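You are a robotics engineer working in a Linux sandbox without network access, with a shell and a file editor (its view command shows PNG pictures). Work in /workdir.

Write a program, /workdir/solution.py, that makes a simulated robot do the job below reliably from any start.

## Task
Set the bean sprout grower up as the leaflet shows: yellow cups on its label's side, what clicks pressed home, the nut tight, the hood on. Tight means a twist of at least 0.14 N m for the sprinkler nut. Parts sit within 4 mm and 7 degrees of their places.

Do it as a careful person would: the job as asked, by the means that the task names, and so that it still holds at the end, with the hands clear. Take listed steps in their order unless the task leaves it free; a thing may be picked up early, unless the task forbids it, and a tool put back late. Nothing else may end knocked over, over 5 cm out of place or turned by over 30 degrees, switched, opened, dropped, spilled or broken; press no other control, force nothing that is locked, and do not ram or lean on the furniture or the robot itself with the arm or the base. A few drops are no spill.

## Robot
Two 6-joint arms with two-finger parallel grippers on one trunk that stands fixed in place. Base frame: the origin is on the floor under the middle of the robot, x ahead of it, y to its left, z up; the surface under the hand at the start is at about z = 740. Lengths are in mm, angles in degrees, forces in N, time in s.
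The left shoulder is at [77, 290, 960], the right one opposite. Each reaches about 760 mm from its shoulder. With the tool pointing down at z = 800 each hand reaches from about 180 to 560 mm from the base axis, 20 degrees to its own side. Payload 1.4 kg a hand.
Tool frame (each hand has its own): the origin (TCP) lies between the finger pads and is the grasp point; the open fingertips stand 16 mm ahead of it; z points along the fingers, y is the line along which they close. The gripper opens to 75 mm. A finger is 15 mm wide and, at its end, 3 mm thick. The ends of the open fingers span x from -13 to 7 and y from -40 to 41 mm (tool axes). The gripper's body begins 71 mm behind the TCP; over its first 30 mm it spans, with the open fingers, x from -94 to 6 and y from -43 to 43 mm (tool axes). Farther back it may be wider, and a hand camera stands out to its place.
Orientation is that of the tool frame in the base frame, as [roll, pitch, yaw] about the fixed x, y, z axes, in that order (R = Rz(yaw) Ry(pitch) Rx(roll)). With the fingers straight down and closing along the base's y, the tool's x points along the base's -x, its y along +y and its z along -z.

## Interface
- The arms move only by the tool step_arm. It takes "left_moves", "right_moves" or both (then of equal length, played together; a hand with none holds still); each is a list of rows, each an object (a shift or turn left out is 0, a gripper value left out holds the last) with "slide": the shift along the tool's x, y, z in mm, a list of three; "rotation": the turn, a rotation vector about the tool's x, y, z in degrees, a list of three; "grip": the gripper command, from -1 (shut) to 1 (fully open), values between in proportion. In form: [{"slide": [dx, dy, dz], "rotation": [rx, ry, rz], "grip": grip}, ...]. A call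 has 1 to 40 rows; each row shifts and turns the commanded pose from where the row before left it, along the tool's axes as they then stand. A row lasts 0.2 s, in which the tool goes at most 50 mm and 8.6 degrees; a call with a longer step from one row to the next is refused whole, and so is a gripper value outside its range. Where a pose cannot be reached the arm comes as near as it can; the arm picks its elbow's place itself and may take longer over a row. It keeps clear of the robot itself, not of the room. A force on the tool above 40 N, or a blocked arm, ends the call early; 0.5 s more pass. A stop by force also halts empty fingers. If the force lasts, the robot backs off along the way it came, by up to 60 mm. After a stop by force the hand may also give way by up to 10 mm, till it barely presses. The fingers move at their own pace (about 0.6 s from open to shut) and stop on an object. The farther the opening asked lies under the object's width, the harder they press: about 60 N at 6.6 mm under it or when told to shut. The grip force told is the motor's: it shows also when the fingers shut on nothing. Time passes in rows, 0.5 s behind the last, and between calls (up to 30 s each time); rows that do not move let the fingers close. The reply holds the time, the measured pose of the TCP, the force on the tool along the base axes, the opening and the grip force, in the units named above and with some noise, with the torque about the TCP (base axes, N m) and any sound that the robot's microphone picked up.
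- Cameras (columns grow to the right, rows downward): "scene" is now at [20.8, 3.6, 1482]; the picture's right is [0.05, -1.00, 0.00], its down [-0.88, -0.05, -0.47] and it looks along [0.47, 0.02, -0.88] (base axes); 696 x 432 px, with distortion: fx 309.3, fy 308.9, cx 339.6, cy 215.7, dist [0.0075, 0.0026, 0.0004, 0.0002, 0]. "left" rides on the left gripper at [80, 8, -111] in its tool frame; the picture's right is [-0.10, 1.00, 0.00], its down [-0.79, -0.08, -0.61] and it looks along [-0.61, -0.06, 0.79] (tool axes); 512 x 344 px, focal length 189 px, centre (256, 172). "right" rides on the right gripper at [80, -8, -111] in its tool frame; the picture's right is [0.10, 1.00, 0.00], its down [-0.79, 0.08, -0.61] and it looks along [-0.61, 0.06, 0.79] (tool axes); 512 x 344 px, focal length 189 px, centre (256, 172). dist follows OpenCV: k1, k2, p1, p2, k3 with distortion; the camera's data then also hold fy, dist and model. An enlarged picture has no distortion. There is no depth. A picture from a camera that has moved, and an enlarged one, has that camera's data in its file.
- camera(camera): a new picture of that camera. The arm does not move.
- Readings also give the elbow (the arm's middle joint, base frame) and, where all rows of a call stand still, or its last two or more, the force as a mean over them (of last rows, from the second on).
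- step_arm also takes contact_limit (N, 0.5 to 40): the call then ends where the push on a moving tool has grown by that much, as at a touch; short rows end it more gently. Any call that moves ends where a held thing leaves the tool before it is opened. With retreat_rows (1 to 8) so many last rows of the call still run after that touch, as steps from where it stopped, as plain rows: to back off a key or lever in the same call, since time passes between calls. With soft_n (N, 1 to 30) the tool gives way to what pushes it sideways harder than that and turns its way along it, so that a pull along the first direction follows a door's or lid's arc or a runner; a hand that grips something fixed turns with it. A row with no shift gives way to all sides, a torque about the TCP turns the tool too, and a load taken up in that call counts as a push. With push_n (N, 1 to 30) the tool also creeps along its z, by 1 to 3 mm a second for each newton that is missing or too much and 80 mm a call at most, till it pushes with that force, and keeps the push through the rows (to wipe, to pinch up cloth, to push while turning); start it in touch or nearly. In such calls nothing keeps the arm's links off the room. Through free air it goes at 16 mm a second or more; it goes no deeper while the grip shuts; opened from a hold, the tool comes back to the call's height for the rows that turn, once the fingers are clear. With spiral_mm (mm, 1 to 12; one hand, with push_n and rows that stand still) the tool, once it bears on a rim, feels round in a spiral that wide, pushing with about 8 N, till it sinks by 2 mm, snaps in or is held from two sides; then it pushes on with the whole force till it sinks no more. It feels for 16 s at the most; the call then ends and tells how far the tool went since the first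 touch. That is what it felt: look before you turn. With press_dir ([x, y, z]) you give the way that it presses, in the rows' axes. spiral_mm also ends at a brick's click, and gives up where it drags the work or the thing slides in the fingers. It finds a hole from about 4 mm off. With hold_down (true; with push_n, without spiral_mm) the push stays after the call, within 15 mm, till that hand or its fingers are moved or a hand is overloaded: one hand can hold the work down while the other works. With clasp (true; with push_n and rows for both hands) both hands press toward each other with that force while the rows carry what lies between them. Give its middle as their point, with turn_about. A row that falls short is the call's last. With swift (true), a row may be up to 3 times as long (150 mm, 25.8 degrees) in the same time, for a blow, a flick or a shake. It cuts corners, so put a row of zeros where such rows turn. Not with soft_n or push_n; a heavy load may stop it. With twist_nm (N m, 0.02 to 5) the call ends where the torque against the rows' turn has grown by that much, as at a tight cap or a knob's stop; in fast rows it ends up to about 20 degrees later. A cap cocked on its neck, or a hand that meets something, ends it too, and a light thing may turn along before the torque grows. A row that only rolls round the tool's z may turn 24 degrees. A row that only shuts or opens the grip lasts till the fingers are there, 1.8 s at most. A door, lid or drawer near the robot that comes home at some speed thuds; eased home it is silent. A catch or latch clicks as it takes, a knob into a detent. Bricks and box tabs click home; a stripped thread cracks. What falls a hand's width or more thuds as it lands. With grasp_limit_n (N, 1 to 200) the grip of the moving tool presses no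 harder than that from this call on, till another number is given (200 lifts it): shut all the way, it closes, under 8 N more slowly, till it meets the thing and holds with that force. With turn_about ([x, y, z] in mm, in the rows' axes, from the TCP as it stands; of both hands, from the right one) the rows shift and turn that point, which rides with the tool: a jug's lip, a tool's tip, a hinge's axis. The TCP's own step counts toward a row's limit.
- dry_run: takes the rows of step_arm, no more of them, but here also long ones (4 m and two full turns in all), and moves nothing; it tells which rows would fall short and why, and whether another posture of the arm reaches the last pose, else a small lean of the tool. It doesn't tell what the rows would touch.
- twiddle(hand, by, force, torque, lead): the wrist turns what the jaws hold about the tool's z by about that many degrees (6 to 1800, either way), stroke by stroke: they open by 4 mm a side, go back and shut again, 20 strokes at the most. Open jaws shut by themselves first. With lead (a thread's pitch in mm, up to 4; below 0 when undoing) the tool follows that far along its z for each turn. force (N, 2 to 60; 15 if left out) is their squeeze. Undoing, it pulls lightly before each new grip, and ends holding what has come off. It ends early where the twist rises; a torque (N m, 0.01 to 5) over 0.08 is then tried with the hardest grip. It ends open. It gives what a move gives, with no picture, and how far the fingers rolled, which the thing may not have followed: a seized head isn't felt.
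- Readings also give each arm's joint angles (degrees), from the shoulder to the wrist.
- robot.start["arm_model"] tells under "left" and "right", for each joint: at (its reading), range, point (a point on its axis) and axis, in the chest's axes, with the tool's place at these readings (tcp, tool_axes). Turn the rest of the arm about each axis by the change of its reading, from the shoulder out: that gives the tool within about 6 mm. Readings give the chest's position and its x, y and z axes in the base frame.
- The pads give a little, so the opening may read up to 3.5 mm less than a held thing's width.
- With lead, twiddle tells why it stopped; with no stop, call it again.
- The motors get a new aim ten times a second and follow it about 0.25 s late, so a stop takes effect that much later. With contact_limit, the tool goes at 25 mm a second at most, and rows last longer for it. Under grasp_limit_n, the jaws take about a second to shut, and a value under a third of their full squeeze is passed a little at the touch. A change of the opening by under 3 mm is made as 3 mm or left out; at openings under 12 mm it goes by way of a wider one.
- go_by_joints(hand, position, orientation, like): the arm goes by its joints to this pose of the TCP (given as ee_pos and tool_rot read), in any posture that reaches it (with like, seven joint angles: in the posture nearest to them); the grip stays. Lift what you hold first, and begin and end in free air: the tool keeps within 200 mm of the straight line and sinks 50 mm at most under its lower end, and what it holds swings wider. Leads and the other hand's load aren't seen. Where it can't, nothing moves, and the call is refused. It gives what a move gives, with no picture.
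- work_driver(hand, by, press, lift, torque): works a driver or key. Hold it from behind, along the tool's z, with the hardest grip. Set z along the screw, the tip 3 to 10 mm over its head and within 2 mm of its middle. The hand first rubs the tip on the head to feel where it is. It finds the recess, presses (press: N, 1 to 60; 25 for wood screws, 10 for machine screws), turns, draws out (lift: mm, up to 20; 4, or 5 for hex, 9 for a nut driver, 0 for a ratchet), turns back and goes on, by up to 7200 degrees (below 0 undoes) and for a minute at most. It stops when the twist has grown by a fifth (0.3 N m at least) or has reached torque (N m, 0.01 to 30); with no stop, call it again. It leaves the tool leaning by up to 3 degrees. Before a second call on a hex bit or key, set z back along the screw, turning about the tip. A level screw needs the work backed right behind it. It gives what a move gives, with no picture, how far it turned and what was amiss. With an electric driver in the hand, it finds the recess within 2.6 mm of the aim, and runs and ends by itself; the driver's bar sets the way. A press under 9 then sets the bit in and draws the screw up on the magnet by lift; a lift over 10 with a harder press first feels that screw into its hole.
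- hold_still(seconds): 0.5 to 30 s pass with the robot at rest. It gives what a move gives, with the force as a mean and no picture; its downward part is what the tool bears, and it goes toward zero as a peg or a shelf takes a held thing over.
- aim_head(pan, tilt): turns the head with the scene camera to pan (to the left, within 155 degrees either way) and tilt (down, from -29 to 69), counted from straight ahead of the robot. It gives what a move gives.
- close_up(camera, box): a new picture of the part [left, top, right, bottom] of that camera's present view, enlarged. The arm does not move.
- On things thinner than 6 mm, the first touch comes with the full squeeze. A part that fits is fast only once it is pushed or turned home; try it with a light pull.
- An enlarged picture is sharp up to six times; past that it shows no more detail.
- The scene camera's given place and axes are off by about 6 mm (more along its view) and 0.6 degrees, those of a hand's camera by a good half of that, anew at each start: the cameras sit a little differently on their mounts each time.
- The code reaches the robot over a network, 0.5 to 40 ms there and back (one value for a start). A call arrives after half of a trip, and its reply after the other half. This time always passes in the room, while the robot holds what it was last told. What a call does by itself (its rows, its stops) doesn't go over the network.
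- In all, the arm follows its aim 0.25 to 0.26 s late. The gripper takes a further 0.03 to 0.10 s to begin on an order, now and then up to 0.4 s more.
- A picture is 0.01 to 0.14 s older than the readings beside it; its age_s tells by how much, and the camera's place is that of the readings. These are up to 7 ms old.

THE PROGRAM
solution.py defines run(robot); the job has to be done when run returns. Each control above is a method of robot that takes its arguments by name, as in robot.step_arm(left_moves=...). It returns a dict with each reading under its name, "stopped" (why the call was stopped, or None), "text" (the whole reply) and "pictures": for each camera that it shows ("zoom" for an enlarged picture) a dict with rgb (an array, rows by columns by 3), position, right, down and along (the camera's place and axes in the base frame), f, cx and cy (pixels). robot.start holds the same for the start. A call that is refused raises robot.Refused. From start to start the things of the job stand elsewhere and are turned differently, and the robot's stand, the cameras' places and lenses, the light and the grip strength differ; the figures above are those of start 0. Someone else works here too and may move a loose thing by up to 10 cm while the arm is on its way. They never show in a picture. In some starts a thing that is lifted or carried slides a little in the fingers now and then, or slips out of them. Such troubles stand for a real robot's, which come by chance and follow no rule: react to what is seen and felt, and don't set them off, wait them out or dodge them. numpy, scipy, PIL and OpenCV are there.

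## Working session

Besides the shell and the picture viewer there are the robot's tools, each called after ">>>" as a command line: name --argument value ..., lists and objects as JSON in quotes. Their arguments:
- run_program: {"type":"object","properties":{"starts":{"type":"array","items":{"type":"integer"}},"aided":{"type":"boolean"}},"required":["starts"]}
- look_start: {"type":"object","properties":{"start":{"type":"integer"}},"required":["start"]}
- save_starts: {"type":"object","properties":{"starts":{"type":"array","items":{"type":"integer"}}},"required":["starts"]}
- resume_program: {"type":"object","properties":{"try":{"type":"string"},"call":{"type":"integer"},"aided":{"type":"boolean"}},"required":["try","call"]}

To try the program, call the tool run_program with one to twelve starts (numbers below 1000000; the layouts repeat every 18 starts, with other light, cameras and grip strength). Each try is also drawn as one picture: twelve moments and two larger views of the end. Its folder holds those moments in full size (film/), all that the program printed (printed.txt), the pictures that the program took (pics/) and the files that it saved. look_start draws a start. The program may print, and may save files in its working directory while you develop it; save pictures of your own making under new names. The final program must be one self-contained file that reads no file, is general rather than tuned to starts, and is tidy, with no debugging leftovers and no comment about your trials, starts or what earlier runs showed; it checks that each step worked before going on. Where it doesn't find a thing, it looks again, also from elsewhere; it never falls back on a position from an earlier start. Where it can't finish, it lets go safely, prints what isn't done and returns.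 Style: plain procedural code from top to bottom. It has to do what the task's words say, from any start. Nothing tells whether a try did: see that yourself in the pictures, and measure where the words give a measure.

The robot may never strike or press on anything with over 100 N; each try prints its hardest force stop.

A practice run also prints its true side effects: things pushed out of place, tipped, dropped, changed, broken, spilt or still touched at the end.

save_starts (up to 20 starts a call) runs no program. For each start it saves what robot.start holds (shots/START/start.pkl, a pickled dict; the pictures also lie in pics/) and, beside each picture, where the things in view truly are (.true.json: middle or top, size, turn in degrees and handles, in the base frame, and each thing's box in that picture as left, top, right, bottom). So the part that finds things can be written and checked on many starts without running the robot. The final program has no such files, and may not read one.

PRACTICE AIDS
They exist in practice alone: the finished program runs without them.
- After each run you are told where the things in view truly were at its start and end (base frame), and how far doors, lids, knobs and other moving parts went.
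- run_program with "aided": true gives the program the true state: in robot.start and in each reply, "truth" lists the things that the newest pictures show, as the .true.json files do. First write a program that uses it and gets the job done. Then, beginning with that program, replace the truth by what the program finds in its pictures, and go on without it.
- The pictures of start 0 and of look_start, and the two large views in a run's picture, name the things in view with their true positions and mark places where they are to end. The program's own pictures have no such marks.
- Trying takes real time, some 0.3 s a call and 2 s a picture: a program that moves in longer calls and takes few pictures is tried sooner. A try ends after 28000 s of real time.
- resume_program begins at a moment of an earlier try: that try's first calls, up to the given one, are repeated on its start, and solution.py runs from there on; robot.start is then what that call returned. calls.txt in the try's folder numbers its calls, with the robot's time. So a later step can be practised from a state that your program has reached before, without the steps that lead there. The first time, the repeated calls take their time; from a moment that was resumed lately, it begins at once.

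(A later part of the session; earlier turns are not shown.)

```bash
cd /workdir && cat src/2_vis.py src/3_parts.py
```

```text
# ---------------------------------------------------------------- shapes and their edges

def loft(rings, smooth=False):
    """The skin over closed rings of points: its triangles, and its edges with the normals on both sides."""
    A = np.asarray(rings, float)
    B = np.roll(A, -1, 1)
    normal = unit(np.cross(B[1:] - A[:-1], A[1:] - B[:-1]))
    around = np.stack([A[1:-1], B[1:-1], normal[:-1], normal[1:]], 2).reshape(-1, 4, 3)
    along = np.stack([A[:-1], A[1:], np.roll(normal, 1, 1), normal], 2).reshape(-1, 4, 3)
    edges = np.concatenate([around, along])
    cosine = (edges[:, 2] * edges[:, 3]).sum(1)
    faces = np.concatenate([np.stack(t, 2).reshape(-1, 3, 3) for t in ((A[:-1], B[:-1], B[1:]), (A[:-1], B[1:], A[1:]))])
    faces = faces[np.linalg.norm(np.cross(faces[:, 1] - faces[:, 0], faces[:, 2] - faces[:, 0]), axis=1) > 1e-6]
    keep = cosine < 0.9999
    return dict(faces=faces, edges=edges[keep], sharp=(cosine[keep] < 0.87) & (not smooth))


def ring(r, z, sides=32, at=(0, 0), phase=0):
    a = np.radians(phase + np.arange(sides) * 360 / sides)
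    return np.c_[at[0] + r * np.cos(a), at[1] + r * np.sin(a), np.full(sides, z)]


def oblong(x, y, z, at=(0, 0), per_side=1):
    corners = np.array([[x, y, 0], [-x, y, 0], [-x, -y, 0], [x, -y, 0], [x, y, 0]]) + [at[0], at[1], z]
    return np.concatenate([np.linspace(a, b, per_side, endpoint=False) for a, b in zip(corners, corners[1:])])


def rounded(x, y, r, z):
    corners = ((1, 1), (-1, 1), (-1, -1), (1, -1))
    return np.concatenate([ring(r, z, 16, (a * (x - r), b * (y - r)), 90 * k)[:5] for k, (a, b) in enumerate(corners)])


def lathe(profile, smooth=False, **how):
    return loft([ring(r, z, **how) for r, z in profile], smooth)


def square(profile, at=(0, 0)):
    return loft([oblong(r, r, z, at) for r, z in profile])


def block(x, y, low, high, at=(0, 0)):
    return loft([oblong(0, 0, low, at), oblong(x, y, low, at), oblong(x, y, high, at), oblong(0, 0, high, at)])


def join(*shapes):
    return {key: np.concatenate([s[key] for s in shapes]) for key in ('faces', 'edges', 'sharp')}


def moved(shape, T):
    edges = shape['edges'] @ T[:3, :3].T
    edges[:, :2] += T[:3, 3]
    return dict(faces=apply(T, shape['faces']), edges=edges, sharp=shape['sharp'])


# ---------------------------------------------------------------- fitting shapes to pictures

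def make_view(picture, pose=None):
    """A picture with its camera's pose (as told, unless a better one is given)."""
    rgb = picture['rgb']
    if pose is None:
        axes = np.array([picture[k] for k in ('right', 'down', 'along')]).T
        pose = frame(picture['position'], Rotation.from_matrix(axes).as_matrix())
    tone = cv2.GaussianBlur(rgb.astype(np.float32) + 24, (0, 0), 0.8)
    return dict(rgb=rgb, tone=tone, pose=pose, f=picture['f'], size=np.array(rgb.shape[1::-1]),
                centre=np.array([picture['cx'], picture['cy']]) - 0.5)


def pixels(view, points):
    """Where points, given in the camera's frame, show."""
    return view['centre'] + view['f'] * points[..., :2] / np.maximum(points[..., 2:], 1.0)


def hidden(points, faces, slack=0.6):
    """Which points lie behind the triangles (all in the camera's frame)."""
    a, b, c = faces[:, 0], faces[:, 1], faces[:, 2]
    normal = np.cross(b - a, c - a)
    offset = (normal * a).sum(1)
    rays, corners = (p[..., :2] / np.maximum(p[..., 2:], 1.0) for p in (points, faces))
    aside = (corners.min(1) > rays.max(0, initial=-9)) | (corners.max(1) < rays.min(0, initial=9))
    a, b, c, normal, offset = (v[(offset < 0) & ~aside.any(1)] for v in (a, b, c, normal, offset))
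    inside = np.ones((len(points), len(a)), bool)
    for u, v in ((a, b), (b, c), (c, a)):
        inside &= points @ np.cross(u, v).T <= 0
    behind = (points @ normal.T - offset) / np.linalg.norm(normal, axis=1) < -0.05
    reach = 1 - slack / np.linalg.norm(points, axis=1, keepdims=True)
    return (inside & behind & (reach * (points @ normal.T) < offset)).any(1)


def edge_points(view, shape, T, blockers=None, count=400, margin=-3):
    """Points on the edges that the camera sees, and the edges' directions, in the shape's frame."""
    C = inv(view['pose']) @ T
    edges = shape['edges']
    to_eye = inv(C)[:3, 3] - (edges[:, 0] + edges[:, 1]) / 2
    front = (edges[:, 2:] * to_eye[:, None]).sum(2) > 0
    index = np.flatnonzero((front[:, 0] != front[:, 1]) | (shape['sharp'] & front.any(1)))
    length = np.linalg.norm(edges[index, 1] - edges[index, 0], axis=1) / np.linalg.norm(to_eye[index], axis=1)
    ends = np.cumsum(length)
    at = (np.arange(4 * count) + 0.5) * ends[-1] / (4 * count)
    k = np.searchsorted(ends, at)
    index, share = index[k], 1 - (ends[k] - at) / length[k]
    step = edges[index, 1] - edges[index, 0]
    points = edges[index, 0] + share[:, None] * step
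    seen = apply(C, points)
    uv = pixels(view, seen)
    keep = np.flatnonzero((seen[:, 2] > 15) & (uv > -margin).all(1) & (uv < view['size'] + margin).all(1))
    faces = apply(C, shape['faces'])
    if blockers is not None:
        faces = np.concatenate([faces, apply(inv(view['pose']), blockers)])
    shown = []
    for some in (keep[0::4], keep[2::4], keep[1::2]):
        if len(shown) < 0.6 * count:
            shown += list(some[~hidden(seen[some], faces)])
    keep = np.array(shown, int)
    return points[keep], unit(step[keep])


def edge_normals(view, seen, directions):
    uv = pixels(view, seen)
    tangent = unit(pixels(view, seen + 0.1 * directions) - uv)
    return uv, np.c_[-tangent[:, 1], tangent[:, 0]]


def find_edges(view, uv, normal, span):
    """For each point, the offset (pixels) of the likeliest edge along its normal, and that edge's weight."""
    steps = np.arange(-span - 2, span + 3)
    tangent = np.c_[normal[:, 1], -normal[:, 0]]
    profile = 0
    for side in (-2, 0, 2):
        at = (uv + side * tangent)[:, None] + steps[:, None] * normal[:, None]
        profile = profile + cv2.remap(view['tone'], at.astype(np.float32), None, cv2.INTER_LINEAR,
                                      borderMode=cv2.BORDER_REPLICATE) / 3
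    rise = profile[:, 2:] - profile[:, :-2]
    contrast = np.linalg.norm(rise / profile[:, 1:-1], axis=2)[:, 1:-1]
    slope = np.linalg.norm(rise, axis=2)
    before, here, after = slope[:, :-2], slope[:, 1:-1], slope[:, 2:]
    offset = steps[2:-2] + np.clip(0.5 * (after - before) / np.maximum(2 * here - before - after, 1e-6), -0.5, 0.5)
    weight = np.where((here >= before) & (here >= after), contrast ** 2 / (contrast ** 2 + 0.07 ** 2), 0)
    if span <= 4:
        # an edge in the picture belongs to the nearest of the shape's edges that run side by side
        apart = uv - uv[:, None]
        across, lengthwise = (apart * normal[:, None]).sum(2), (apart * tangent[:, None]).sum(2)
        beside = (np.abs(normal @ normal.T) > 0.97) & (np.abs(lengthwise) < 12)
        beside &= np.abs(across) > 1.2 + 0.1 * np.abs(lengthwise)
        low = np.where(beside & (across < 0), across, -99).max(1, keepdims=True)
        high = np.where(beside & (across > 0), across, 99).min(1, keepdims=True)
        weight = weight * (offset > low / 2) * (offset < high / 2)
    best = (weight * np.exp(-(offset / span) ** 2)).argmax(1)[:, None]
    return np.take_along_axis(offset, best, 1)[:, 0], np.take_along_axis(weight, best, 1)[:, 0]


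def refine(views, shape, T, doubt, blockers=None, spans=(10, 7, 5, 3, 2, 2), prior=None, count=400):
    """Pull the pose T onto the edges in the views. doubt: its spread along and about its own axes.

    Gives the pose, the share of the edges that were found, and the pose's information matrix."""
    prior = T if prior is None else prior
    stiff = np.diag(1 / np.asarray(doubt, float) ** 2)
    for n, span in enumerate(spans):
        if n % 2 == 0:
            samples = [edge_points(v, shape, T, blockers, count) for v in views]
        rows, offsets, weights = [], [], []
        for view, (points, directions) in zip(views, samples):
            if len(points) < 5:
                continue
            C = inv(view['pose']) @ T
            seen = apply(C, points)
            uv, normal = edge_normals(view, seen, directions @ C[:3, :3].T)
            offset, weight = find_edges(view, uv, normal, span)
            pull = view['f'] / seen[:, 2:] * np.c_[normal, -(normal * seen[:, :2]).sum(1) / seen[:, 2]] @ C[:3, :3]
            rows.append(np.c_[pull, np.radians(np.cross(points, pull))])
            offsets.append(offset)
            weights.append(weight)
        if not rows:
            return T, 0.0, stiff
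        J, offset, weight = np.concatenate(rows), np.concatenate(offsets), np.concatenate(weights)
        D = inv(T) @ prior
        back = np.r_[D[:3, 3], rotvec(D[:3, :3])]
        step = np.zeros(6)
        for width in (0.7 * span, 0.4 * span, 0.3 * span):
            w = 0.3 * weight / (1 + ((offset - J @ step) / width) ** 2) ** 2
            info = J.T @ (w[:, None] * J)
            step = np.linalg.solve(info + stiff, J.T @ (w * offset) + stiff @ back)
        T = T @ frame(step[:3], rotmat(step[3:]))
    return T, float(np.mean(weight * np.exp(-((offset - J @ step) / 1.2) ** 2))), info


def weakest_support(view, shape, T, blockers):
    """The share of a shape's edges that is found, among those that run in the least supported direction."""
    points, directions = edge_points(view, shape, T, blockers, 300)
    if len(points) < 5:
        return 0.0
    C = inv(view['pose']) @ T
    uv, normal = edge_normals(view, apply(C, points), directions @ C[:3, :3].T)
    offset, weight = find_edges(view, uv, normal, 2)
    facing = (normal @ ring(1, 0, 16)[:8, :2].T) ** 4
    return ((weight * np.exp(-(offset / 1.5) ** 2)) @ facing / (facing.sum(0) + 1)).min()


def edge_maps(view, blur):
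    """Per direction, how near each pixel is to an edge of that direction."""
    if ('maps', blur) not in view:
        gx, gy = (cv2.Sobel(np.log(view['tone']), cv2.CV_32F, d, 1 - d) / 4 for d in (1, 0))
        xx, yy, xy = (gx * gx).sum(2), (gy * gy).sum(2), (gx * gy).sum(2)
        power = xx + yy
        angle = np.arctan2(2 * xy, xx - yy)
        strength = power / (power + 0.09 ** 2) * np.hypot(2 * xy, xx - yy) / (power + 1e-9)
        maps = []
        for k in range(12):
            m = (strength * np.maximum(np.cos(angle - k * np.pi / 6), 0) ** 4).astype(np.float32)
            m = cv2.dilate(m, np.ones((blur, blur), np.uint8))
            m = cv2.GaussianBlur(m, (0, 0), 0.5 * blur) - 0.7 * cv2.blur(m, (8 * blur + 1, 8 * blur + 1))
            maps.append(np.pad(m, 1, constant_values=0.1))
        view['maps', blur] = np.array(maps)
    return view['maps', blur]


def slide(view, shape, T, reach, blur=4, blockers=None, count=120):
    """Slide the shape across the line of sight, by up to reach mm, to where its edges fit best."""
    C = inv(view['pose']) @ T
    scale = view['f'] / max(C[2, 3], 40.0)
    radius = min(reach * scale, 260)
    points, directions = edge_points(view, shape, T, blockers, count, margin=0.3 * radius)
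    if len(points) < 5:
        return T, 0.0
    seen = apply(C, points)
    uv, normal = edge_normals(view, seen, directions @ C[:3, :3].T)
    kind = np.round(np.arctan2(normal[:, 1], normal[:, 0]) * 12 / np.pi).astype(int) % 12
    line = np.arange(-(radius // blur), radius // blur + 1) * blur
    shifts = np.stack(np.meshgrid(line, line), -1).reshape(-1, 2)
    shifts = shifts[np.linalg.norm(shifts, axis=1) <= radius]
    depth = np.median(seen[:, 2])
    at = np.clip(uv + shifts[:, None] * (depth / seen[:, 2:]) + 1.5, 0, view['size'] + 1).astype(int)
    score = edge_maps(view, blur)[kind, at[..., 1], at[..., 0]].mean(1)
    best = score.argmax()
    return shifted(T, view['pose'][:3, :2] @ shifts[best] * depth / view['f']), float(score[best])


def fits(view, shape, guesses, reach, doubt, blockers=None, keep=3, blur=4):
    """The fits that start from the likeliest of the guesses."""
    found = sorted((slide(view, shape, T, reach, blur, blockers) for T in guesses), key=lambda r: -r[1])
    return [refine([view], shape, T, doubt, blockers, (2 * blur, 2 * blur, 6, 4, 3, 3, 2, 2), count=250) for T, _ in found[:keep]]


def locate(view, shape, guesses, reach, doubt, blockers=None, keep=3, blur=4):
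    return max(fits(view, shape, guesses, reach, doubt, blockers, keep, blur), key=lambda r: r[1])



# ---------------------------------------------------------------- the parts (origin: middle of the underside)

CORNERS = [(1, 1), (1, -1), (-1, 1), (-1, -1)]
QUARTERS = [frame(R=turn(2, a)) for a in (0, 90, 180, 270)]
BAR = np.array([(5.8, 4), (4.75, 5), (-4.75, 5), (-5.8, 4), (-5.8, -4), (-4.75, -5), (4.75, -5), (5.8, -4)])
SPOKE = loft([np.c_[np.full(8, x), size * BAR + [0, 5]] for x, size in ((11.5, 1), (44, 1), (45, 0.8), (45, 0))], True)
SHAPES = {
    'robot': block(163, 443, 700, 860),
    'board': block(169, 408.4, -9.5, 0),
    'basket': loft([rounded(142 - inset, 106 - inset, 25 - inset, z) for inset, z in ((20, 0), (0, 0), (0, 80), (3, 80), (3, 3))]),
    'leaflet': block(1, 208, 0, 312),
    'tank': join(square([(0, 0), (92, 0), (92, 37), (85, 37), (85, 48.3), (83.4, 51), (82, 51), (82, 6), (0, 6)]),
                 square([(25, 6), (23.6, 6), (23.6, 13), (21.4, 13), (21.4, 6), (20, 6)]),
                 lathe([(0, 6), (5, 6), (5, 13.7), (3.6, 16.1), (0, 16.1)], at=(0, -48), sides=20),
                 *[block(6, 6, 6, 39.5, (76 * a, 76 * b)) for a, b in CORNERS]),
    'cap': lathe([(4, 8), (5.5, 8), (5.5, 0), (11, 0), (11, 17), (8, 20), (0, 20)]),
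    'pump': join(square([(0, 0), (18, 0), (20, 2), (20, 20), (9, 20)]),
                 lathe([(14, 20), (13.1, 20), (13.1, 30), (8.7, 30), (8.7, 18), (0, 18)])),
    'deck': join(square([(78, 0), (79.5, 0), (79.5, 4.5), (78, 4.5)]),
                 lathe([(16, 4.5), (15, 4.5), (15, 30), (8.5, 30), (8.5, 0)]),
                 *[loft([oblong(39.75, 39.75, 0, (39.75 * a, 39.75 * b), 8), ring(26.1, 0, 32, (40 * a, 40 * b), 45),
                         ring(26.1, 4.5, 32, (40 * a, 40 * b), 45), oblong(39.75, 39.75, 4.5, (39.75 * a, 39.75 * b), 8)])
                   for a, b in CORNERS]),
    'riser': lathe([(0, 0), (8, 0), (8, 82), (3.9, 82), (3.9, 106), (2.9, 107), (0, 107)], sides=24),
    'holder': lathe([(0, 0), (16.1, 0), (16.1, 20), (8.8, 20), (8.8, 0)]),
    'cup': lathe([(0, 0), (23, 0), (25, 11.4), (29.3, 11.4), (29.3, 15.5), (27.3, 15.5), (27.3, 55), (24.1, 55),
                  (24.1, 20), (0, 20)]),
    'weight': join(lathe([(0, 0), (23, 0), (23, 2.5), (0, 2.5)]),
                   lathe([(0, 2.5), (7.1, 2.5), (7.1, 12.6), (9.1, 18.3), (9.1, 27), (5, 30.4), (0, 31)], True, sides=20)),
    'cross': join(lathe([(4.5, 4), (4.5, 0), (13.1, 0), (13.1, 10), (4.5, 10), (4.5, 4)]), *[moved(SPOKE, T) for T in QUARTERS]),
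    'nut': join(lathe([(0, 0), (7, 0), (7, 3.6), (15, 3.6), (15, 14.6), (5, 14.6)], sides=10),
                lathe([(5.3, 14.61), (4.3, 14.61), (4.3, 13.6)], sides=20)),
    'hood': join(square([(83, 99.8), (90.5, 99.8), (90.5, 104.8), (81.9, 104.8), (81.9, 99.8), (83, 99.8)]),
                 square([(88, 0), (90.5, 0), (90.5, 11.8), (86.7, 11.8), (86.7, 0), (88, 0)]),
                 lathe([(0, 105), (12.2, 105), (12.2, 115.5), (14, 119.2), (14, 126.5), (7, 128.4), (0, 129)], True)),
}

# Solids to keep clear of: x, y, bottom, top, half length, half width, corner radius, wall (99: filled)
SOLIDS = {
    'robot': [(0, 0, 0, 860, 163, 445, 0, 999)] + [(60, y, 860, 1015, 61, 61, 61, 99) for y in (300, -300)],
    'table': [(0, 0, -60, 0, 900, 900, 0, 999)],
    'board': [(0, 0, -30, 0, 170, 410, 0, 999)],
    'basket': [(0, 0, 0, 82, 143, 107, 24, 999)],
    'leaflet': [(20, 0, 0, 312, 22, 210, 0, 99)],
    'peg': [(0, 0, 0, 20, 4.5, 4.5, 4.5, 99)],
    'tank': [(0, 0, 0, 37, 92, 92, 0, 10), (0, 0, 0, 51, 85, 85, 0, 3), (0, 0, 0, 6, 92, 92, 0, 99),
             (0, 0, 0, 13, 23.6, 23.6, 0, 2.2)],
    'cap': [(0, 0, 0, 20, 11, 11, 11, 99)],
    'pump': [(0, 0, 0, 20, 20, 20, 0, 99), (0, 0, 20, 30, 13.1, 13.1, 13.1, 99)],
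    'deck': [(0, 0, 0, 4.5, 79.5, 79.5, 0, 99), (0, 0, 0, 30, 15, 15, 15, 99)],
    'riser': [(0, 0, 0, 82, 8, 8, 8, 99), (0, 0, 82, 107, 4, 4, 4, 99)],
    'holder': [(0, 0, 0, 20, 16, 16, 16, 99)],
    'cup': [(0, 0, 0, 55, 27.3, 27.3, 27.3, 3.2), (0, 0, 0, 33, 27.3, 27.3, 27.3, 99)],
    'weight': [(0, 0, 0, 3, 23, 23, 23, 99), (0, 0, 0, 31, 9.1, 9.1, 9.1, 99)],
    'cross': [(0, 0, 0, 10, 45, 5.6, 0, 99), (0, 0, 0, 10, 5.6, 45, 0, 99), (0, 0, 0, 10, 13.2, 13.2, 13.2, 99)],
    'nut': [(0, 0, 0, 15, 14.3, 14.3, 14.3, 99)],
    'hood': [(0, 0, 0, 105, 90.5, 90.5, 0, 99), (0, 0, 105, 129, 13.9, 13.9, 13.9, 99)],
}

# width: between the pads; tips: height of the fingertips on the part; waist: height of the pads to turn it over;
# out: from the part's axis to the pads; facets: the turn from one grip to the next; squeeze: N; free: lift that frees it;
# repeat: turn that leaves it the same; entry: how far above its seat it starts to engage; play: how far off it may come down
PARTS = {
    'cap': dict(width=22, tips=4, waist=10, out=0, facets=5, squeeze=30, free=10, repeat=5, entry=9.3, play=0.8),
    'pump': dict(width=26.2, tips=21, waist=27, out=0, facets=5, squeeze=50, free=10, repeat=90, entry=6.2, play=1.0),
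    'deck': dict(width=30, tips=9, waist=19, out=0, facets=5, squeeze=50, free=12, repeat=90, entry=11.5, play=1.0),
    'riser': dict(width=16, tips=55, waist=55, out=0, facets=5, squeeze=50, free=28, repeat=5, entry=44, play=0.5),
    'cup': dict(width=54.6, tips=33, waist=38, out=0, facets=5, squeeze=20, free=10, repeat=5, entry=11.4, play=1.2),
    'weight': dict(width=18.2, tips=13, waist=22, out=0, facets=5, squeeze=30, free=10, repeat=5, entry=15, play=0.8),
    'cross': dict(width=11.2, tips=-1, waist=6, out=28, facets=90, squeeze=50, free=15, repeat=90, entry=25, play=0.5),
    'nut': dict(width=28.5, tips=3, waist=8.5, out=0, facets=36, squeeze=30, free=10, repeat=1, entry=7.5, play=0.5),
    'hood': dict(width=28, tips=112, waist=122, out=0, facets=5, squeeze=60, free=10, repeat=90, entry=14, play=1.0),
}
CLICKING = ('cap', 'pump', 'riser')

# The fingers' sections: z, far x, outer and inner face (from the pad), near x
FINGER = np.array([(-58, -94, 30, 5, 6), (-45, -65, 20.4, 4, 6), (-30, -45, 14.1, 2, 6), (-15, -28, 7.7, 0.35, 6),
                   (-4.2, -22, 5.5, 0.45, 6), (3, -16, 4.3, 0.25, 6), (11.1, -9, 2.9, 0.35, 6), (16, -7, 2.95, 0.8, 4.2)])


def fingers(width, grow=0.0):
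    rings = np.array([[[near + grow, outer + grow, z], [far - grow, inner + 0.5 + grow, z], [far - grow, inner - grow, z],
                       [near - 0.5 + grow, inner - grow, z]] for z, far, outer, inner, near in FINGER[int(grow == 0):]])
    rings = rings + [0, width / 2, grow]
    rings = np.concatenate([rings, np.tile(rings[-1].mean(0), (1, 4, 1))])
    return join(loft(rings, True), loft(rings[:, ::-1] * [1, -1, 1], True))


def hand_balls(hand, width):
    """Balls (x, y, z, radius) that fill the fingers, the gripper, its camera and the wrist."""
    balls = [(-44, 0, -135, 32), (-44, 0, -166, 55), (-44, 0, -240, 50), (90, 9 * SIDE[hand], -121, 17)]
    balls += [(x, 6 * SIDE[hand], -122, 9) for x in (10, 25, 40, 55, 70)]
    balls += [(x, y, -86, 18) for x in (-80, -56, -32, -8) for y in (-29, 0, 29)]
    for z in (14.2, 9, 3, -4, -12, -22, -33, -45, -58):
        far, outer, near = (np.interp(z, FINGER[:, 0], FINGER[:, k]) for k in (1, 2, 4))
        r = outer / 2 + 0.3
        for x in np.linspace(far + r, near - r, 3 if z > 0 else 4):
            balls += [(x, side * (width / 2 + r), z, r) for side in (1, -1)]
    return np.array(balls)


def part_balls(kind):
    """Small balls on the rims of a part."""
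    rims = [oblong(a - 2, b - 2, z, (x, y), 1 + int(max(a, b) / 14)) if corner == 0 else ring(a - 2, z, 8, (x, y))
            for x, y, low, high, a, b, corner, _ in SOLIDS[kind] for z in np.linspace(low + 2, high - 2, 2 + int((high - low) / 40))]
    return np.pad(np.concatenate(rims), ((0, 0), (0, 1)), constant_values=2)


def gaps(poses, balls, things):
    """For each pose of the balls, the least distance to each of the things."""
    points = poses[:, None, :3, 3] + balls[:, :3] @ poses[:, :3, :3].transpose(0, 2, 1)
    least = np.full((len(poses), len(things)), 99.0)
    for k, thing in enumerate(things):
        p = apply(inv(thing['pose']), points)
        for x, y, low, high, a, b, corner, wall in thing['solids']:
            u, v = np.abs(p[..., 0] - x) - a + corner, np.abs(p[..., 1] - y) - b + corner
            side = np.hypot(np.maximum(u, 0), np.maximum(v, 0)) + np.minimum(np.maximum(u, v), 0) - corner
            side, up = np.maximum(side, -side - wall), np.maximum(p[..., 2] - high, low - p[..., 2])
            gap = np.hypot(np.maximum(side, 0), np.maximum(up, 0)) + np.minimum(np.maximum(side, up), 0)
            least[:, k] = np.minimum(least[:, k], (gap - balls[:, 3]).min(1))
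    return least
```

```bash
cd /workdir && cat src/5_look.py src/6_survey.py
```

```text
# ---------------------------------------------------------------- looking with the hand cameras

def close_up(robot, camera, lens, pose, points, margin):
    """An enlarged picture that holds the points with margin mm around them."""
    seen = apply(inv(pose), points)
    seen[:, 2] = np.maximum(seen[:, 2], 30)
    uv, pad, size = pixels(lens, seen), margin * lens['f'] / seen[:, 2:], lens['size']
    low, high = np.clip((uv - pad).min(0), 0, size), np.clip((uv + pad).max(0), 0, size)
    half = size / 2 * max(((high - low) / size).max(), 1 / 6)
    middle = np.clip((low + high) / 2, half, size - half)
    return robot.close_up(camera=camera, box=np.r_[middle - half, middle + half].round().astype(int).tolist())['pictures']['zoom']


def hand_view(arm, points, margin):
    picture = close_up(arm['robot'], arm['hand'], arm['lens'], tool(arm) @ arm['mount'], points, margin)
    view = make_view(picture)
    arm['q'] = inverse(arm['hand'], view['pose'] @ inv(arm['told_mount']))[0]
    view['pose'] = tool(arm) @ arm['mount']
    return view


def scene_view(points, margin):
    return make_view(close_up(SCENE['robot'], 'scene', SCENE['lens'], SCENE['pose'], points, margin), SCENE['pose'])


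def outline(thing):
    return apply(thing['pose'], part_balls(thing['kind'])[:, :3])


def faces_of(things):
    return np.concatenate([np.zeros((0, 3, 3))] + [apply(t['pose'], SHAPES[t['kind']]['faces']) for t in things
                                                   if t['kind'] in SHAPES and t['kind'] != 'board'])


def hand_faces(arm):
    return apply(tool(arm), join(fingers(arm['width'], 0.8), block(50, 52, -101, -58, (-42, 0)))['faces'])


def screens(arm, *wanted):
    """The faces that may hide the wanted things from the hand's camera."""
    if arm['held'] is not None:
        arm['held']['pose'] = tool(arm) @ inv(arm['grip'])
    others = [t for t in THINGS.values() if not any(t is w for w in wanted)
              and (t['kind'] == 'robot' or np.linalg.norm(t['pose'][:3, 3] - tool(arm)[:3, 3]) < 300)]
    return np.concatenate([hand_faces(arm), faces_of(others)])


def find_mount(arm):
    """Learn from the open fingers where the camera truly sits on the hand."""
    view = hand_view(arm, apply(tool(arm), [[0, -38, 16], [0, 38, 16], [0, 0, -25]]), 10)
    T, score, _ = locate(view, fingers(arm['width']), [tool(arm) @ frame([0, 0, z]) for z in (-4, 0, 4)], 9,
                         [2.5, 2.5, 3, 0.25, 0.25, 0.25])
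    show('mount', view, [(fingers(arm['width']), T)], None, score, (inv(tool(arm)) @ T)[:3, 3])  #D
    if score > 0.5:
        arm['mount'] = inv(T) @ view['pose']
    return score > 0.5


def bias_rates(arm, T):
    """How a pose seen by the hand's camera changes with the arm's bias, along and about its own axes."""
    H = np.c_[rates(arm, T[:3, 3]), np.eye(6)[:, :3]]
    return np.vstack([T[:3, :3].T @ H[:3], T[:3, :3].T @ H[3:]])


def sight(arm, view, shape, expected, doubt, blockers, least=0.35, gate=np.inf):
    """Find a shape in the hand's view near its expected pose, and learn the arm's bias from where it shows."""
    doubt = np.asarray(doubt, float)
    spread = arm['spread'] + np.diag(np.square([0.15, 0.2, 0.2, 0.3, 0.3, 0.3, 0.3, 0.3, 0.3]))
    H = bias_rates(arm, expected)
    scatter = H @ spread @ H.T + np.diag(doubt ** 2)
    size = np.sqrt(np.diag(scatter))
    draws = np.random.default_rng(0).multivariate_normal(np.zeros(6), scatter, int(np.clip(4 * size.max() ** 2, 6, 40)))
    guesses = [expected] + [expected @ frame(d[:3], rotmat(d[3:])) for d in draws]
    T, score, info = locate(view, shape, guesses, 6 + 2.5 * size[:3].max(), 1.5 * size, blockers, 2 + len(draws) // 8, 5)
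    show('sight', view, [(shape, T)], blockers, score, (inv(expected) @ T)[:3, 3], rotvec((inv(expected) @ T)[:3, :3]), size)  #D
    if score < least:
        return None
    miss = inv(expected) @ T
    noise = np.linalg.inv(info + 1e-4 * np.eye(6)) + np.diag(np.square([0.5, 0.5, 0.5, 0.2, 0.2, 0.2]))
    miss, trust = np.r_[miss[:3, 3], rotvec(miss[:3, :3])], np.linalg.inv(scatter + noise)
    note('chi %.1f' % (miss @ trust @ miss))  #D
    if miss @ trust @ miss > gate:
        return None
    gain = spread @ H.T @ trust
    arm['bias'] = arm['bias'] - gain @ miss
    arm['spread'] = spread - gain @ H @ spread
    seen, view['pose'] = inv(view['pose']) @ T, tool(arm) @ arm['mount']
    return view['pose'] @ seen


def fitted():
    return [t for t in THINGS.values() if t['fitted']]


def grower_shape():
    return join(*[moved(SHAPES[t['kind']], inv(THINGS['tank']['pose']) @ t['pose']) for t in fitted()])


def sight_grower(arm, around, margin=25):
    """Find the tank with all that is in it."""
    tank, group, shape = THINGS['tank'], fitted(), grower_shape()
    for doubt in ([1, 1, 1, 0.2, 0.2, 0.5], [10, 10, 4, 2, 2, 5]):
        view = hand_view(arm, around, margin)
        T = sight(arm, view, shape, SCENE['tank'], doubt, screens(arm, *group))
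        if T is not None:
            shift = T @ inv(tank['pose'])
            for t in group:
                t['pose'] = shift @ t['pose']
            return view
    raise Trouble('the %s hand does not see the tank' % arm['hand'])


def heading(T):
    return np.degrees(np.arctan2(T[1, 0], T[0, 0]))


def check_load(arm):
    """See how the held part sits in the fingers; where it is not as it was, seek it more widely."""
    thing, pads = arm['held'], frame([0, 0, 9])
    shape = moved(SHAPES[thing['kind']], inv(pads) @ inv(arm['grip']))
    axis, best = arm['grip'][2, :3], (None, 0)
    for doubt, count in ((1, 5), (4, 40)):
        arm['held']['pose'] = tool(arm) @ inv(arm['grip'])
        view, blockers = hand_view(arm, outline(thing), 4 + 4 * doubt), screens(arm, thing)
        draws = np.random.default_rng(0).normal(size=(count, 3)) * doubt * [1.5, 1.5, 0.5]
        guesses = [tool(arm) @ pads @ frame([0, 0, c], turn(1, a) @ rotmat(b * axis)) for a, b, c in [(0, 0, 0), *draws]]
        F, score, info = locate(view, shape, guesses, 4 * doubt, np.array([1, 0.5, 1, 0.7, 2, 1.5]) * doubt, blockers, 2 + doubt)
        slide = inv(tool(arm) @ pads) @ F
        show('load', view, [(shape, F)], blockers, score, slide[:3, 3], rotvec(slide[:3, :3]), np.sqrt(np.diag(np.linalg.inv(info + 1e-2 * np.eye(6)))), arm['width'], DEV['reply'][arm['hand'] + '_finger_force'])  #D
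        if score > best[1] + 0.03:
            best = slide, score
        if score > 0.55:
            break
    if best[1] < 0.3:
        raise Trouble('the %s is not seen in the fingers' % thing['name'])
    arm['grip'] = arm['grip'] @ pads @ inv(best[0]) @ inv(pads)
    thing['pose'] = tool(arm) @ inv(arm['grip'])
    return view

# ---------------------------------------------------------------- finding the things

TABLE, BOARD = 740.0, 749.0
# hue, saturation and brightness (the grey board's is 1), each from and to
COLOURS = {'yellow': (32, 58, 0.42, 1, 0.35, 9), 'green': (75, 145, 0.3, 1, 0.15, 9), 'blue': (200, 240, 0.33, 1, 0.2, 9),
           'red': (-18, 9, 0.42, 1, 0.3, 9), 'orange': (14, 32, 0.5, 1, 0.7, 9), 'white': (10, 72, 0.05, 0.28, 0.8, 9),
           'black': (-60, 300, 0, 0.3, 0, 0.5), 'brown': (0, 40, 0.15, 1, 0.15, 9), 'ground': (-60, 300, 0, 0.25, 0.5, 9)}
# name: colour, number, and about the area that it shows (square mm)
KIT = {'tank': ('brown', 1, 36000), 'hood': ('brown', 1, 40000), 'deck': ('white', 1, 15000), 'green cup': ('green', 2, 3600),
       'yellow cup': ('yellow', 2, 3400), 'cross': ('blue', 1, 2000), 'riser': ('blue', 1, 950), 'weight': ('white', 4, 1400),
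       'pump': ('black', 1, 2100), 'nut': ('orange', 1, 750), 'cap': ('red', 1, 520)}


def add(name, pose):
    kind = name.split()[-1]
    key = next(key for key in (name + "'" * n for n in range(99)) if key not in THINGS)
    THINGS[key] = dict(name=name, kind=kind, pose=pose, solids=SOLIDS[kind], fitted=False)
    return THINGS[key]


def named(name):
    return [t for t in THINGS.values() if t['name'] == name]


def forget(thing):
    del THINGS[next(key for key, t in THINGS.items() if t is thing)]


def half_height(kind):
    return max(solid[3] for solid in SOLIDS[kind]) / 2


def centre(thing):
    return apply(thing['pose'], [0, 0, half_height(thing['kind'])])


def tilt(T):
    return np.degrees(np.arccos(np.clip(T[..., 2, 2], -1, 1)))


def levelled(T, z):
    return frame([T[0, 3], T[1, 3], z], turn(2, heading(T)))


def lattice(xs, ys, zs):
    return np.stack(np.meshgrid(xs, ys, zs, indexing='ij'), -1).reshape(-1, 3).astype(float)


def sample(view, image, points):
    """The image's values where the points show, and which of them are in the picture."""
    seen = apply(inv(view['pose']), points)
    uv = pixels(view, seen).round().astype(int)
    inside = np.clip(uv, 0, view['size'] - 1)
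    return image[inside[..., 1], inside[..., 0]], (uv == inside).all(-1) & (seen[..., 2] > 20)


def in_sight(eye, points, things):
    """Which points have a free line to the eye."""
    along = points[:, None] + np.arange(8, 330, 9)[:, None] * unit(eye - points)[:, None]
    free = gaps(frame(along.reshape(-1, 3)), np.zeros((1, 4)), things).min(1, initial=9) > 0
    return free.reshape(len(points), -1).all(1)


def grey_of(view):
    """The colour that the board has in a wide view."""
    tones, inside = sample(view, view['tone'], apply(THINGS['board']['pose'], lattice(range(-160, 161, 10), range(-400, 401, 10), 0)))
    tones = tones[inside] if inside.sum() > 50 else view['tone'].reshape(-1, 3)
    hues = tones / tones.sum(1, keepdims=True)
    return np.median(tones[np.argsort(np.abs(hues - 1 / 3).sum(1) + (tones.mean(1) < 70))[:len(tones) // 2]], 0)


def painted(view, colour):
    hsv = cv2.cvtColor(np.float32((view['tone'] - 14) / (view['grey'] - 14)), cv2.COLOR_RGB2HSV)
    hsv[..., 0] = (hsv[..., 0] + 60) % 360 - 60
    return ((hsv >= COLOURS[colour][::2]) & (hsv <= COLOURS[colour][1::2])).all(2).astype(np.uint8)


def silhouette(view, faces):
    seen, mask = apply(inv(view['pose']), faces).reshape(-1, 3), np.zeros(view['size'][::-1], np.uint8)
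    if seen[:, 2].min() > 10:
        cv2.fillConvexPoly(mask, cv2.convexHull(pixels(view, seen).round().astype(np.int32)), 1)
    return cv2.dilate(mask, np.ones((5, 5), np.uint8)) > 0


def halves(board):
    return [scene_view(apply(board, oblong(200, 340, 0, (20, y))), 0) for y in (280, -280)]


def find_board(view):
    """Find the grey board by its border on the greener table, and set the scene camera level on it."""
    spots, greenness = lattice(range(280, 660, 6), range(-260, 261, 6), BOARD), np.log(view['tone']) @ [-0.5, 1, -0.5]
    options = []
    for R in turn(2, np.arange(-15, 16, 3)):
        inner, outer = (sample(view, greenness, spots[:, None] + oblong(170 + d, 410 + d, 0, per_side=24) @ R.T)[0] for d in (-9, 9))
        step = np.clip(outer - inner, -0.1, 0.1).mean(1)
        options.append((step.max(), frame(spots[step.argmax()], R)))
    T, SCENE['pose'] = max(options, key=lambda option: option[0])[1], view['pose']
    T, score, _ = refine(halves(T), SHAPES['board'], T, [20, 20, 8, 1, 1, 2], faces_of([THINGS['robot']]),
                         (10, 10, 8, 6, 4, 3, 2, 2), count=600)
    show('board', view, [(SHAPES['board'], T)], None, score, T[:3, 3], rotvec(T[:3, :3]))  #D
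    if score < 0.15:
        raise Trouble('the board is not seen')
    eye = view['pose'][:3, 3]
    fix = frame(eye, rotmat(np.degrees(np.cross(T[:3, 2], UP)))) @ frame(-eye)
    fix = shifted(fix, (BOARD - (fix @ T)[2, 3]) * UP)
    add('board', levelled(fix @ T, BOARD))
    SCENE['pose'] = view['pose'] = fix @ view['pose']


def sweep(view, kind, height, turns, count=3):
    """The likeliest poses of a large thing that stands on a level, by its edges."""
    spots, scores, C = lattice(range(230, 860, 8), range(-700, 701, 8), height), [], inv(view['pose'])
    for R in turns:
        points, directions = edge_points(view, SHAPES[kind], frame([500, 0, height], R), count=70, margin=999)
        seen = np.float32(apply(C, spots))[:, None] + np.float32(points @ R.T @ C[:3, :3].T)
        along = np.float32(directions @ R.T @ C[:3, :3].T)
        tangent = along[:, :2] * seen[..., 2:] - seen[..., :2] * along[:, 2:]
        way = np.round(np.arctan2(tangent[..., 0], -tangent[..., 1]) * 12 / np.pi).astype(int) % 12
        at = np.clip(pixels(view, seen) + 1.5, 0, view['size'] + 1).astype(int)
        scores.append(edge_maps(view, 3)[way, at[..., 1], at[..., 0]].mean(1))
    best, which = np.max(scores, 0), np.argmax(scores, 0)
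    for _ in range(count):
        k = best.argmax()
        yield frame(spots[k], turns[which[k]])
        best[np.linalg.norm(spots - spots[k], axis=1) < 40] = -9


def patches(view, name):
    """Where patches of a part's colour lie that may be that part, each with a rank (low is likely)."""
    colour, _, area = KIT[name]
    mask, known, around = painted(view, colour), False, painted(view, 'ground')
    for thing in THINGS.values():
        if thing['kind'] in SHAPES and thing['kind'] != 'board':
            hull = silhouette(view, faces_of([thing]))
            known = known | hull
            if thing['name'] not in KIT or KIT[thing['name']][0] == colour:
                mask[hull] = 0
    _, _, boxes, middles = cv2.connectedComponentsWithStats(cv2.morphologyEx(mask, cv2.MORPH_OPEN, np.ones((2, 2))))
    found, eye = [], view['pose'][:3, 3]
    for (left, top, wide, high, size), (u, v) in zip(boxes[1:], middles[1:]):
        ray = view['pose'][:3, :3] @ np.r_[([u, v] - view['centre']) / view['f'], 1]
        depth = (BOARD + 0.9 * half_height(name.split()[-1]) - eye[2]) / min(ray[2], -0.05)
        point, share, pad = eye + depth * ray, size * (depth / view['f']) ** 2 / area, int(25 * view['f'] / depth)
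        if 0.04 < share < 4 and 140 < point[0] < 900 and abs(point[1]) < 850:
            ground = around[max(top - pad, 0):top + high + pad, max(left - pad, 0):left + wide + pad].mean()
            found.append((abs(np.log(share)) + known[int(v), int(u)] + 8 * max(0.3 - ground, 0), point))
    return found


def resting(kind, T, eye):
    """Slide a pose along the line of sight to the farthest place in view where the part lies on something."""
    middle, things = apply(T, [0, 0, half_height(kind)]), [t for t in THINGS.values() if t['kind'] not in ('robot', 'hood')]
    shifts = np.arange(-220, 90, 0.7)[:, None] * unit(middle - eye)
    supports = [t for t in things if t['fitted'] or t['kind'] in ('table', 'board', 'deck')]
    free = gaps(shifted(T, shifts), part_balls(kind), supports).min(1) > -0.3
    shifts = shifts[:-1][free[:-1] & ~free[1:] & (middle[2] + shifts[:-1, 2] > TABLE)]
    shown = shifts[in_sight(eye, middle + shifts + 6 * UP, supports)] if len(shifts) else shifts
    return shifted(T, shown[-1] if len(shown) else shifts[-1] if len(shifts) else 0)


def standing_out(view, name, shape, T, blockers):
    """How much more of a part's colour the view shows on the shape than round it."""
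    faces, mask = apply(inv(view['pose']) @ T, shape['faces']), painted(view, KIT[name][0])
    middles = faces.mean(1)
    area = np.maximum(-(np.cross(faces[:, 1] - faces[:, 0], faces[:, 2] - faces[:, 0]) * middles).sum(1), 0)
    middles = middles[np.searchsorted(np.cumsum(area), (np.arange(80) + 0.5) / 80 * area.sum())]
    middles = middles[~hidden(middles, apply(inv(view['pose']), blockers))]
    if len(middles) == 0:
        return 0.0
    middle = faces.mean((0, 1))
    around = middle + ring(np.linalg.norm(faces - middle, axis=2).max() + 6, 0, 40)
    on, beside = (sample(view, mask, apply(view['pose'], points))[0].mean() for points in (middles, around))
    return on - beside


def identify(view, name, middle, reach, blockers, yaws=None):
    """Fit a part near a point, upright or else lying any way. Gives its pose and how sure that is."""
    kind, eye, found = name.split()[-1], view['pose'][:3, 3], []
    down = frame([0, 0, -half_height(kind)])
    shape, repeat = moved(SHAPES[kind], down), 36 if kind == 'nut' else PARTS[kind]['repeat']
    standing = join(shape, moved(SHAPES['holder'], down)) if kind == 'riser' else shape
    upright = turn(2, np.arange(0, repeat, 9) if yaws is None else yaws)
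    leaning = rotmat(np.random.default_rng(0).normal(size=(50, 3)) * [16, 16, 0]) @ turn(2, 37 * np.arange(50))
    tumbled = Rotation.random(260 if repeat == 90 else 130, random_state=0).as_matrix()
    enough = 0.55 if kind in ('hood', 'deck', 'riser') else 0.92 if kind == 'cap' else 0.75
    depth = 0.03 * np.linalg.norm(middle - eye) + 8

    def drawn(form, T, blockers, margin):
        return len(np.unique(pixels(view, apply(inv(view['pose']) @ T, edge_points(view, form, T, blockers, 900, margin)[0])) // 4, axis=0))

    for form, turns, slant in ((standing, upright, 0.3), (shape, leaning, 8), (shape, tumbled, 12)):
        for T, score, _ in fits(view, form, frame(middle, turns), reach, [depth] * 3 + [slant, slant, 6], blockers, 2 + len(turns) // 12):
            length = drawn(form, T, blockers, -3)
            raw = score; sup = weakest_support(view, form, T, blockers); col = standing_out(view, name, shape, T, blockers)  #D
            score = min(score, 1.6 * weakest_support(view, form, T, blockers))
            score *= 1 if kind == 'hood' else np.clip(standing_out(view, name, shape, T, blockers) / 0.3, 0, 1)
            score *= min(length / (0.5 * drawn(form, T, None, 999) + 10), 1)
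            found.append((score * length ** 0.5 * (1 - slant / 120), score, T))
            DEV[id(T)] = 'raw %.2f sup %.2f col %.2f' % (raw, sup, col)  #D
        _, score, T = max(found, key=lambda fit: fit[0])
        if score > enough:
            break
    why = DEV[id(T)]; [DEV.pop(id(f[2]), 0) for f in found]  #D
    if kind == 'cross' and tilt(T) > 90:
        T = T @ frame(R=turn(0, 180))
    T = (levelled(T, T[2, 3]) if tilt(T) < 6 else T) @ down
    rest = resting(kind, T, eye)
    furniture = [t for t in THINGS.values() if t['kind'] in ('robot', 'basket', 'leaflet')]
    if (rest[2, 3] > 900 or np.linalg.norm(rest[:3, 3] - T[:3, 3]) > 1.5 * depth
            or gaps(rest[None], part_balls(kind), furniture).min() < -15):
        why += ' IMPLAUSIBLE %.2f' % score  #D
        score = 0
    show(kind, view, [(SHAPES[kind], rest)], blockers, score, rest[:3, 3], 'tilt %.0f' % tilt(T), 'depth %.1f' % (T[2, 3] - rest[2, 3]), why)  #D
    return T if kind == 'cross' and T[2, 3] > rest[2, 3] else rest, score - 0.2 * (kind == 'cap')


def look_for(name, views, look, least):
    """Enlarge the likeliest patches in the views, until all parts of this name are found or no patch is left."""
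    tried, radius = [], 8 + np.sqrt(KIT[name][2])
    while name in missing() and len(tried) < 3 + 2 * KIT[name][1]:
        ranked = sorted((patch for view in views for patch in patches(view, name)), key=lambda patch: patch[0])
        points = [point for _, point in ranked if all(np.linalg.norm(point - other) > 12 for other in tried)]
        if not points:
            return
        tried.append(points[0])
        view, blockers = look(points[0][None], 18 + radius)
        view['grey'] = views[0]['grey']
        T, score = identify(view, name, points[0], 8 + 0.4 * radius, blockers)
        if score > least and all(np.linalg.norm(T[:3, 3] - other['pose'][:3, 3]) > 15 for other in named(name)):
            add(name, T)


def scene_look(points, margin):
    """An enlarged scene picture, and what may hide things in it; the edge of the robot's body is given some room."""
    return scene_view(points, margin), np.concatenate([faces_of(THINGS.values()), SHAPES['robot']['faces'] + [14, 0, 0]])


def find_tank(view):
    """Find the tank. Its white spigot tells on which side the label is."""
    for guess in sweep(view, 'tank', BOARD, turn(2, np.arange(0, 90, 6)), 4):
        near, blockers = scene_look(apply(guess, oblong(92, 92, 40)), 45)
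        T, score, _ = locate(near, SHAPES['tank'], [guess], 16, [8, 8, 1, 0.1, 0.1, 3], blockers)
        show('tank', near, [(SHAPES['tank'], T)], blockers, score, T[:3, 3], heading(T))  #D
        if score > 0.4:
            spigots = [sample(near, near['tone'], apply(T @ Q, ring(2, 16, 8, (0, -48))))[0].mean() for Q in QUARTERS]
            SCENE['tank'] = levelled(T @ QUARTERS[np.argmax(spigots)], BOARD)
            add('tank', SCENE['tank'])['fitted'] = True
            return
    raise Trouble('the tank is not seen')


def missing():
    return [name for name, (_, number, _) in KIT.items() if len(named(name)) < number]


def find_furniture(view):
    for kind, turns in (('basket', turn(2, np.arange(0, 180, 6))), ('leaflet', turn(2, np.arange(-30, 31, 3)) @ turn(1, 29.5))):
        found = [refine([view], SHAPES[kind], T, [8, 8, 2, 0.3, 0.3, 2], None, (5, 4, 3, 2)) for T in sweep(view, kind, TABLE, turns)]
        T, score, _ = max(found, key=lambda fit: fit[1])
        show(kind, view, [(SHAPES[kind], T)], None, score)  #D
        if score > 0.35:
            add(kind, T)


def survey(least):
    """Find the loose parts afresh with the scene camera, and the first time all that stands fixed."""
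    view = SCENE['lens'] = make_view(SCENE['robot'].camera(camera='scene')['pictures']['scene'], SCENE.get('pose'))
    for thing in [t for t in THINGS.values() if t['name'] in KIT and not t['fitted']]:
        forget(thing)
    if 'board' not in THINGS:
        find_board(view)
        find_furniture(view)
    if 'tank' not in THINGS:
        find_tank(view)
    view['grey'] = grey_of(view)
    for name in [name for name in missing() if name in ('hood', 'deck')]:
        for guess in sweep(view, name, BOARD, turn(2, np.arange(0, 90, 6))):
            middle = apply(guess, [0, 0, half_height(name)])
            near, blockers = scene_look(middle[None], 150)
            T, score = identify(dict(near, grey=view['grey']), name, middle, 16, blockers, [heading(guess)])
            if score > least:
                add(name, T)
                break
    views = [dict(half, grey=view['grey']) for half in halves(THINGS['board']['pose'])]
    for name in missing():
        look_for(name, views, scene_look, least)
    for name, stand in (('riser', 'holder'), ('cross', 'peg')):
        for thing in named(name):
            if stand not in THINGS and tilt(thing['pose']) < 6 and thing['pose'][2, 3] < BOARD + 14:
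                add(stand, levelled(thing['pose'], BOARD))


def look_about(arm, least):
    """Look for the missing parts with a hand's camera, from where it is."""
    view = hand_view(arm, tool(arm)[None, :3, 3], 999)
    view['grey'] = grey_of(view)
    for name in missing():
        look_for(name, [view], lambda points, margin: (hand_view(arm, points, margin), screens(arm)), least)


def search():
    """Take a hand's camera to where it sees what the scene camera does not, and then over all the rest."""
    things = [t for t in THINGS.values() if t['kind'] not in ('table', 'board')]
    spots = apply(THINGS['board']['pose'], lattice(range(-195, 200, 30), range(-540, 601, 30), 14))
    spots = spots[gaps(frame(spots), np.zeros((1, 4)), things).min(1) > 0]
    worth = np.where(in_sight(SCENE['pose'][:3, 3], spots, things), 0.03, 1) * (1 + 2 * (np.abs(spots - spots.mean(0))[:, 1] < 450))
    options = []
    for arm in ARMS.values():
        points = lattice(range(270, 600, 80), SIDE[arm['hand']] * np.arange(0, 600, 110), 950)
        out = points - shoulder(arm['hand'])
        poses = np.concatenate([tool_pose(points, np.degrees(np.arctan2(out[:, 1], out[:, 0])) + swing, -5) for swing in (-50, 0, 50)])
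        for T in poses[(joints(arm, poses)[1] > 8) & (gaps(poses, hand_balls(arm['hand'], 75), things).min(1) > 35)]:
            eye = T @ arm['mount']
            seen = apply(inv(eye), spots)
            shown = (np.abs(seen[:, :2]) < seen[:, 2:] * [1.15, 0.75]).all(1) & (np.linalg.norm(seen, axis=1) < 400)
            shown[shown] = in_sight(eye[:3, 3], spots[shown], things) & ~hidden(seen[shown], apply(inv(arm['mount']), fingers(75, 4)['faces']))
            options.append((arm, T, shown))
    for k in range(6):
        if not missing():
            return
        arm, T, shown = max(options, key=lambda option: worth[option[2]].sum())
        note('search', missing(), arm['hand'], T[:3, 3], heading(T), worth[shown].sum(), worth.sum())  #D
        worth[shown] *= 0.02
        park_others(arm)
        travel(arm, T, 75, 35)
        look_about(arm, 0.55 - 0.02 * k)
```

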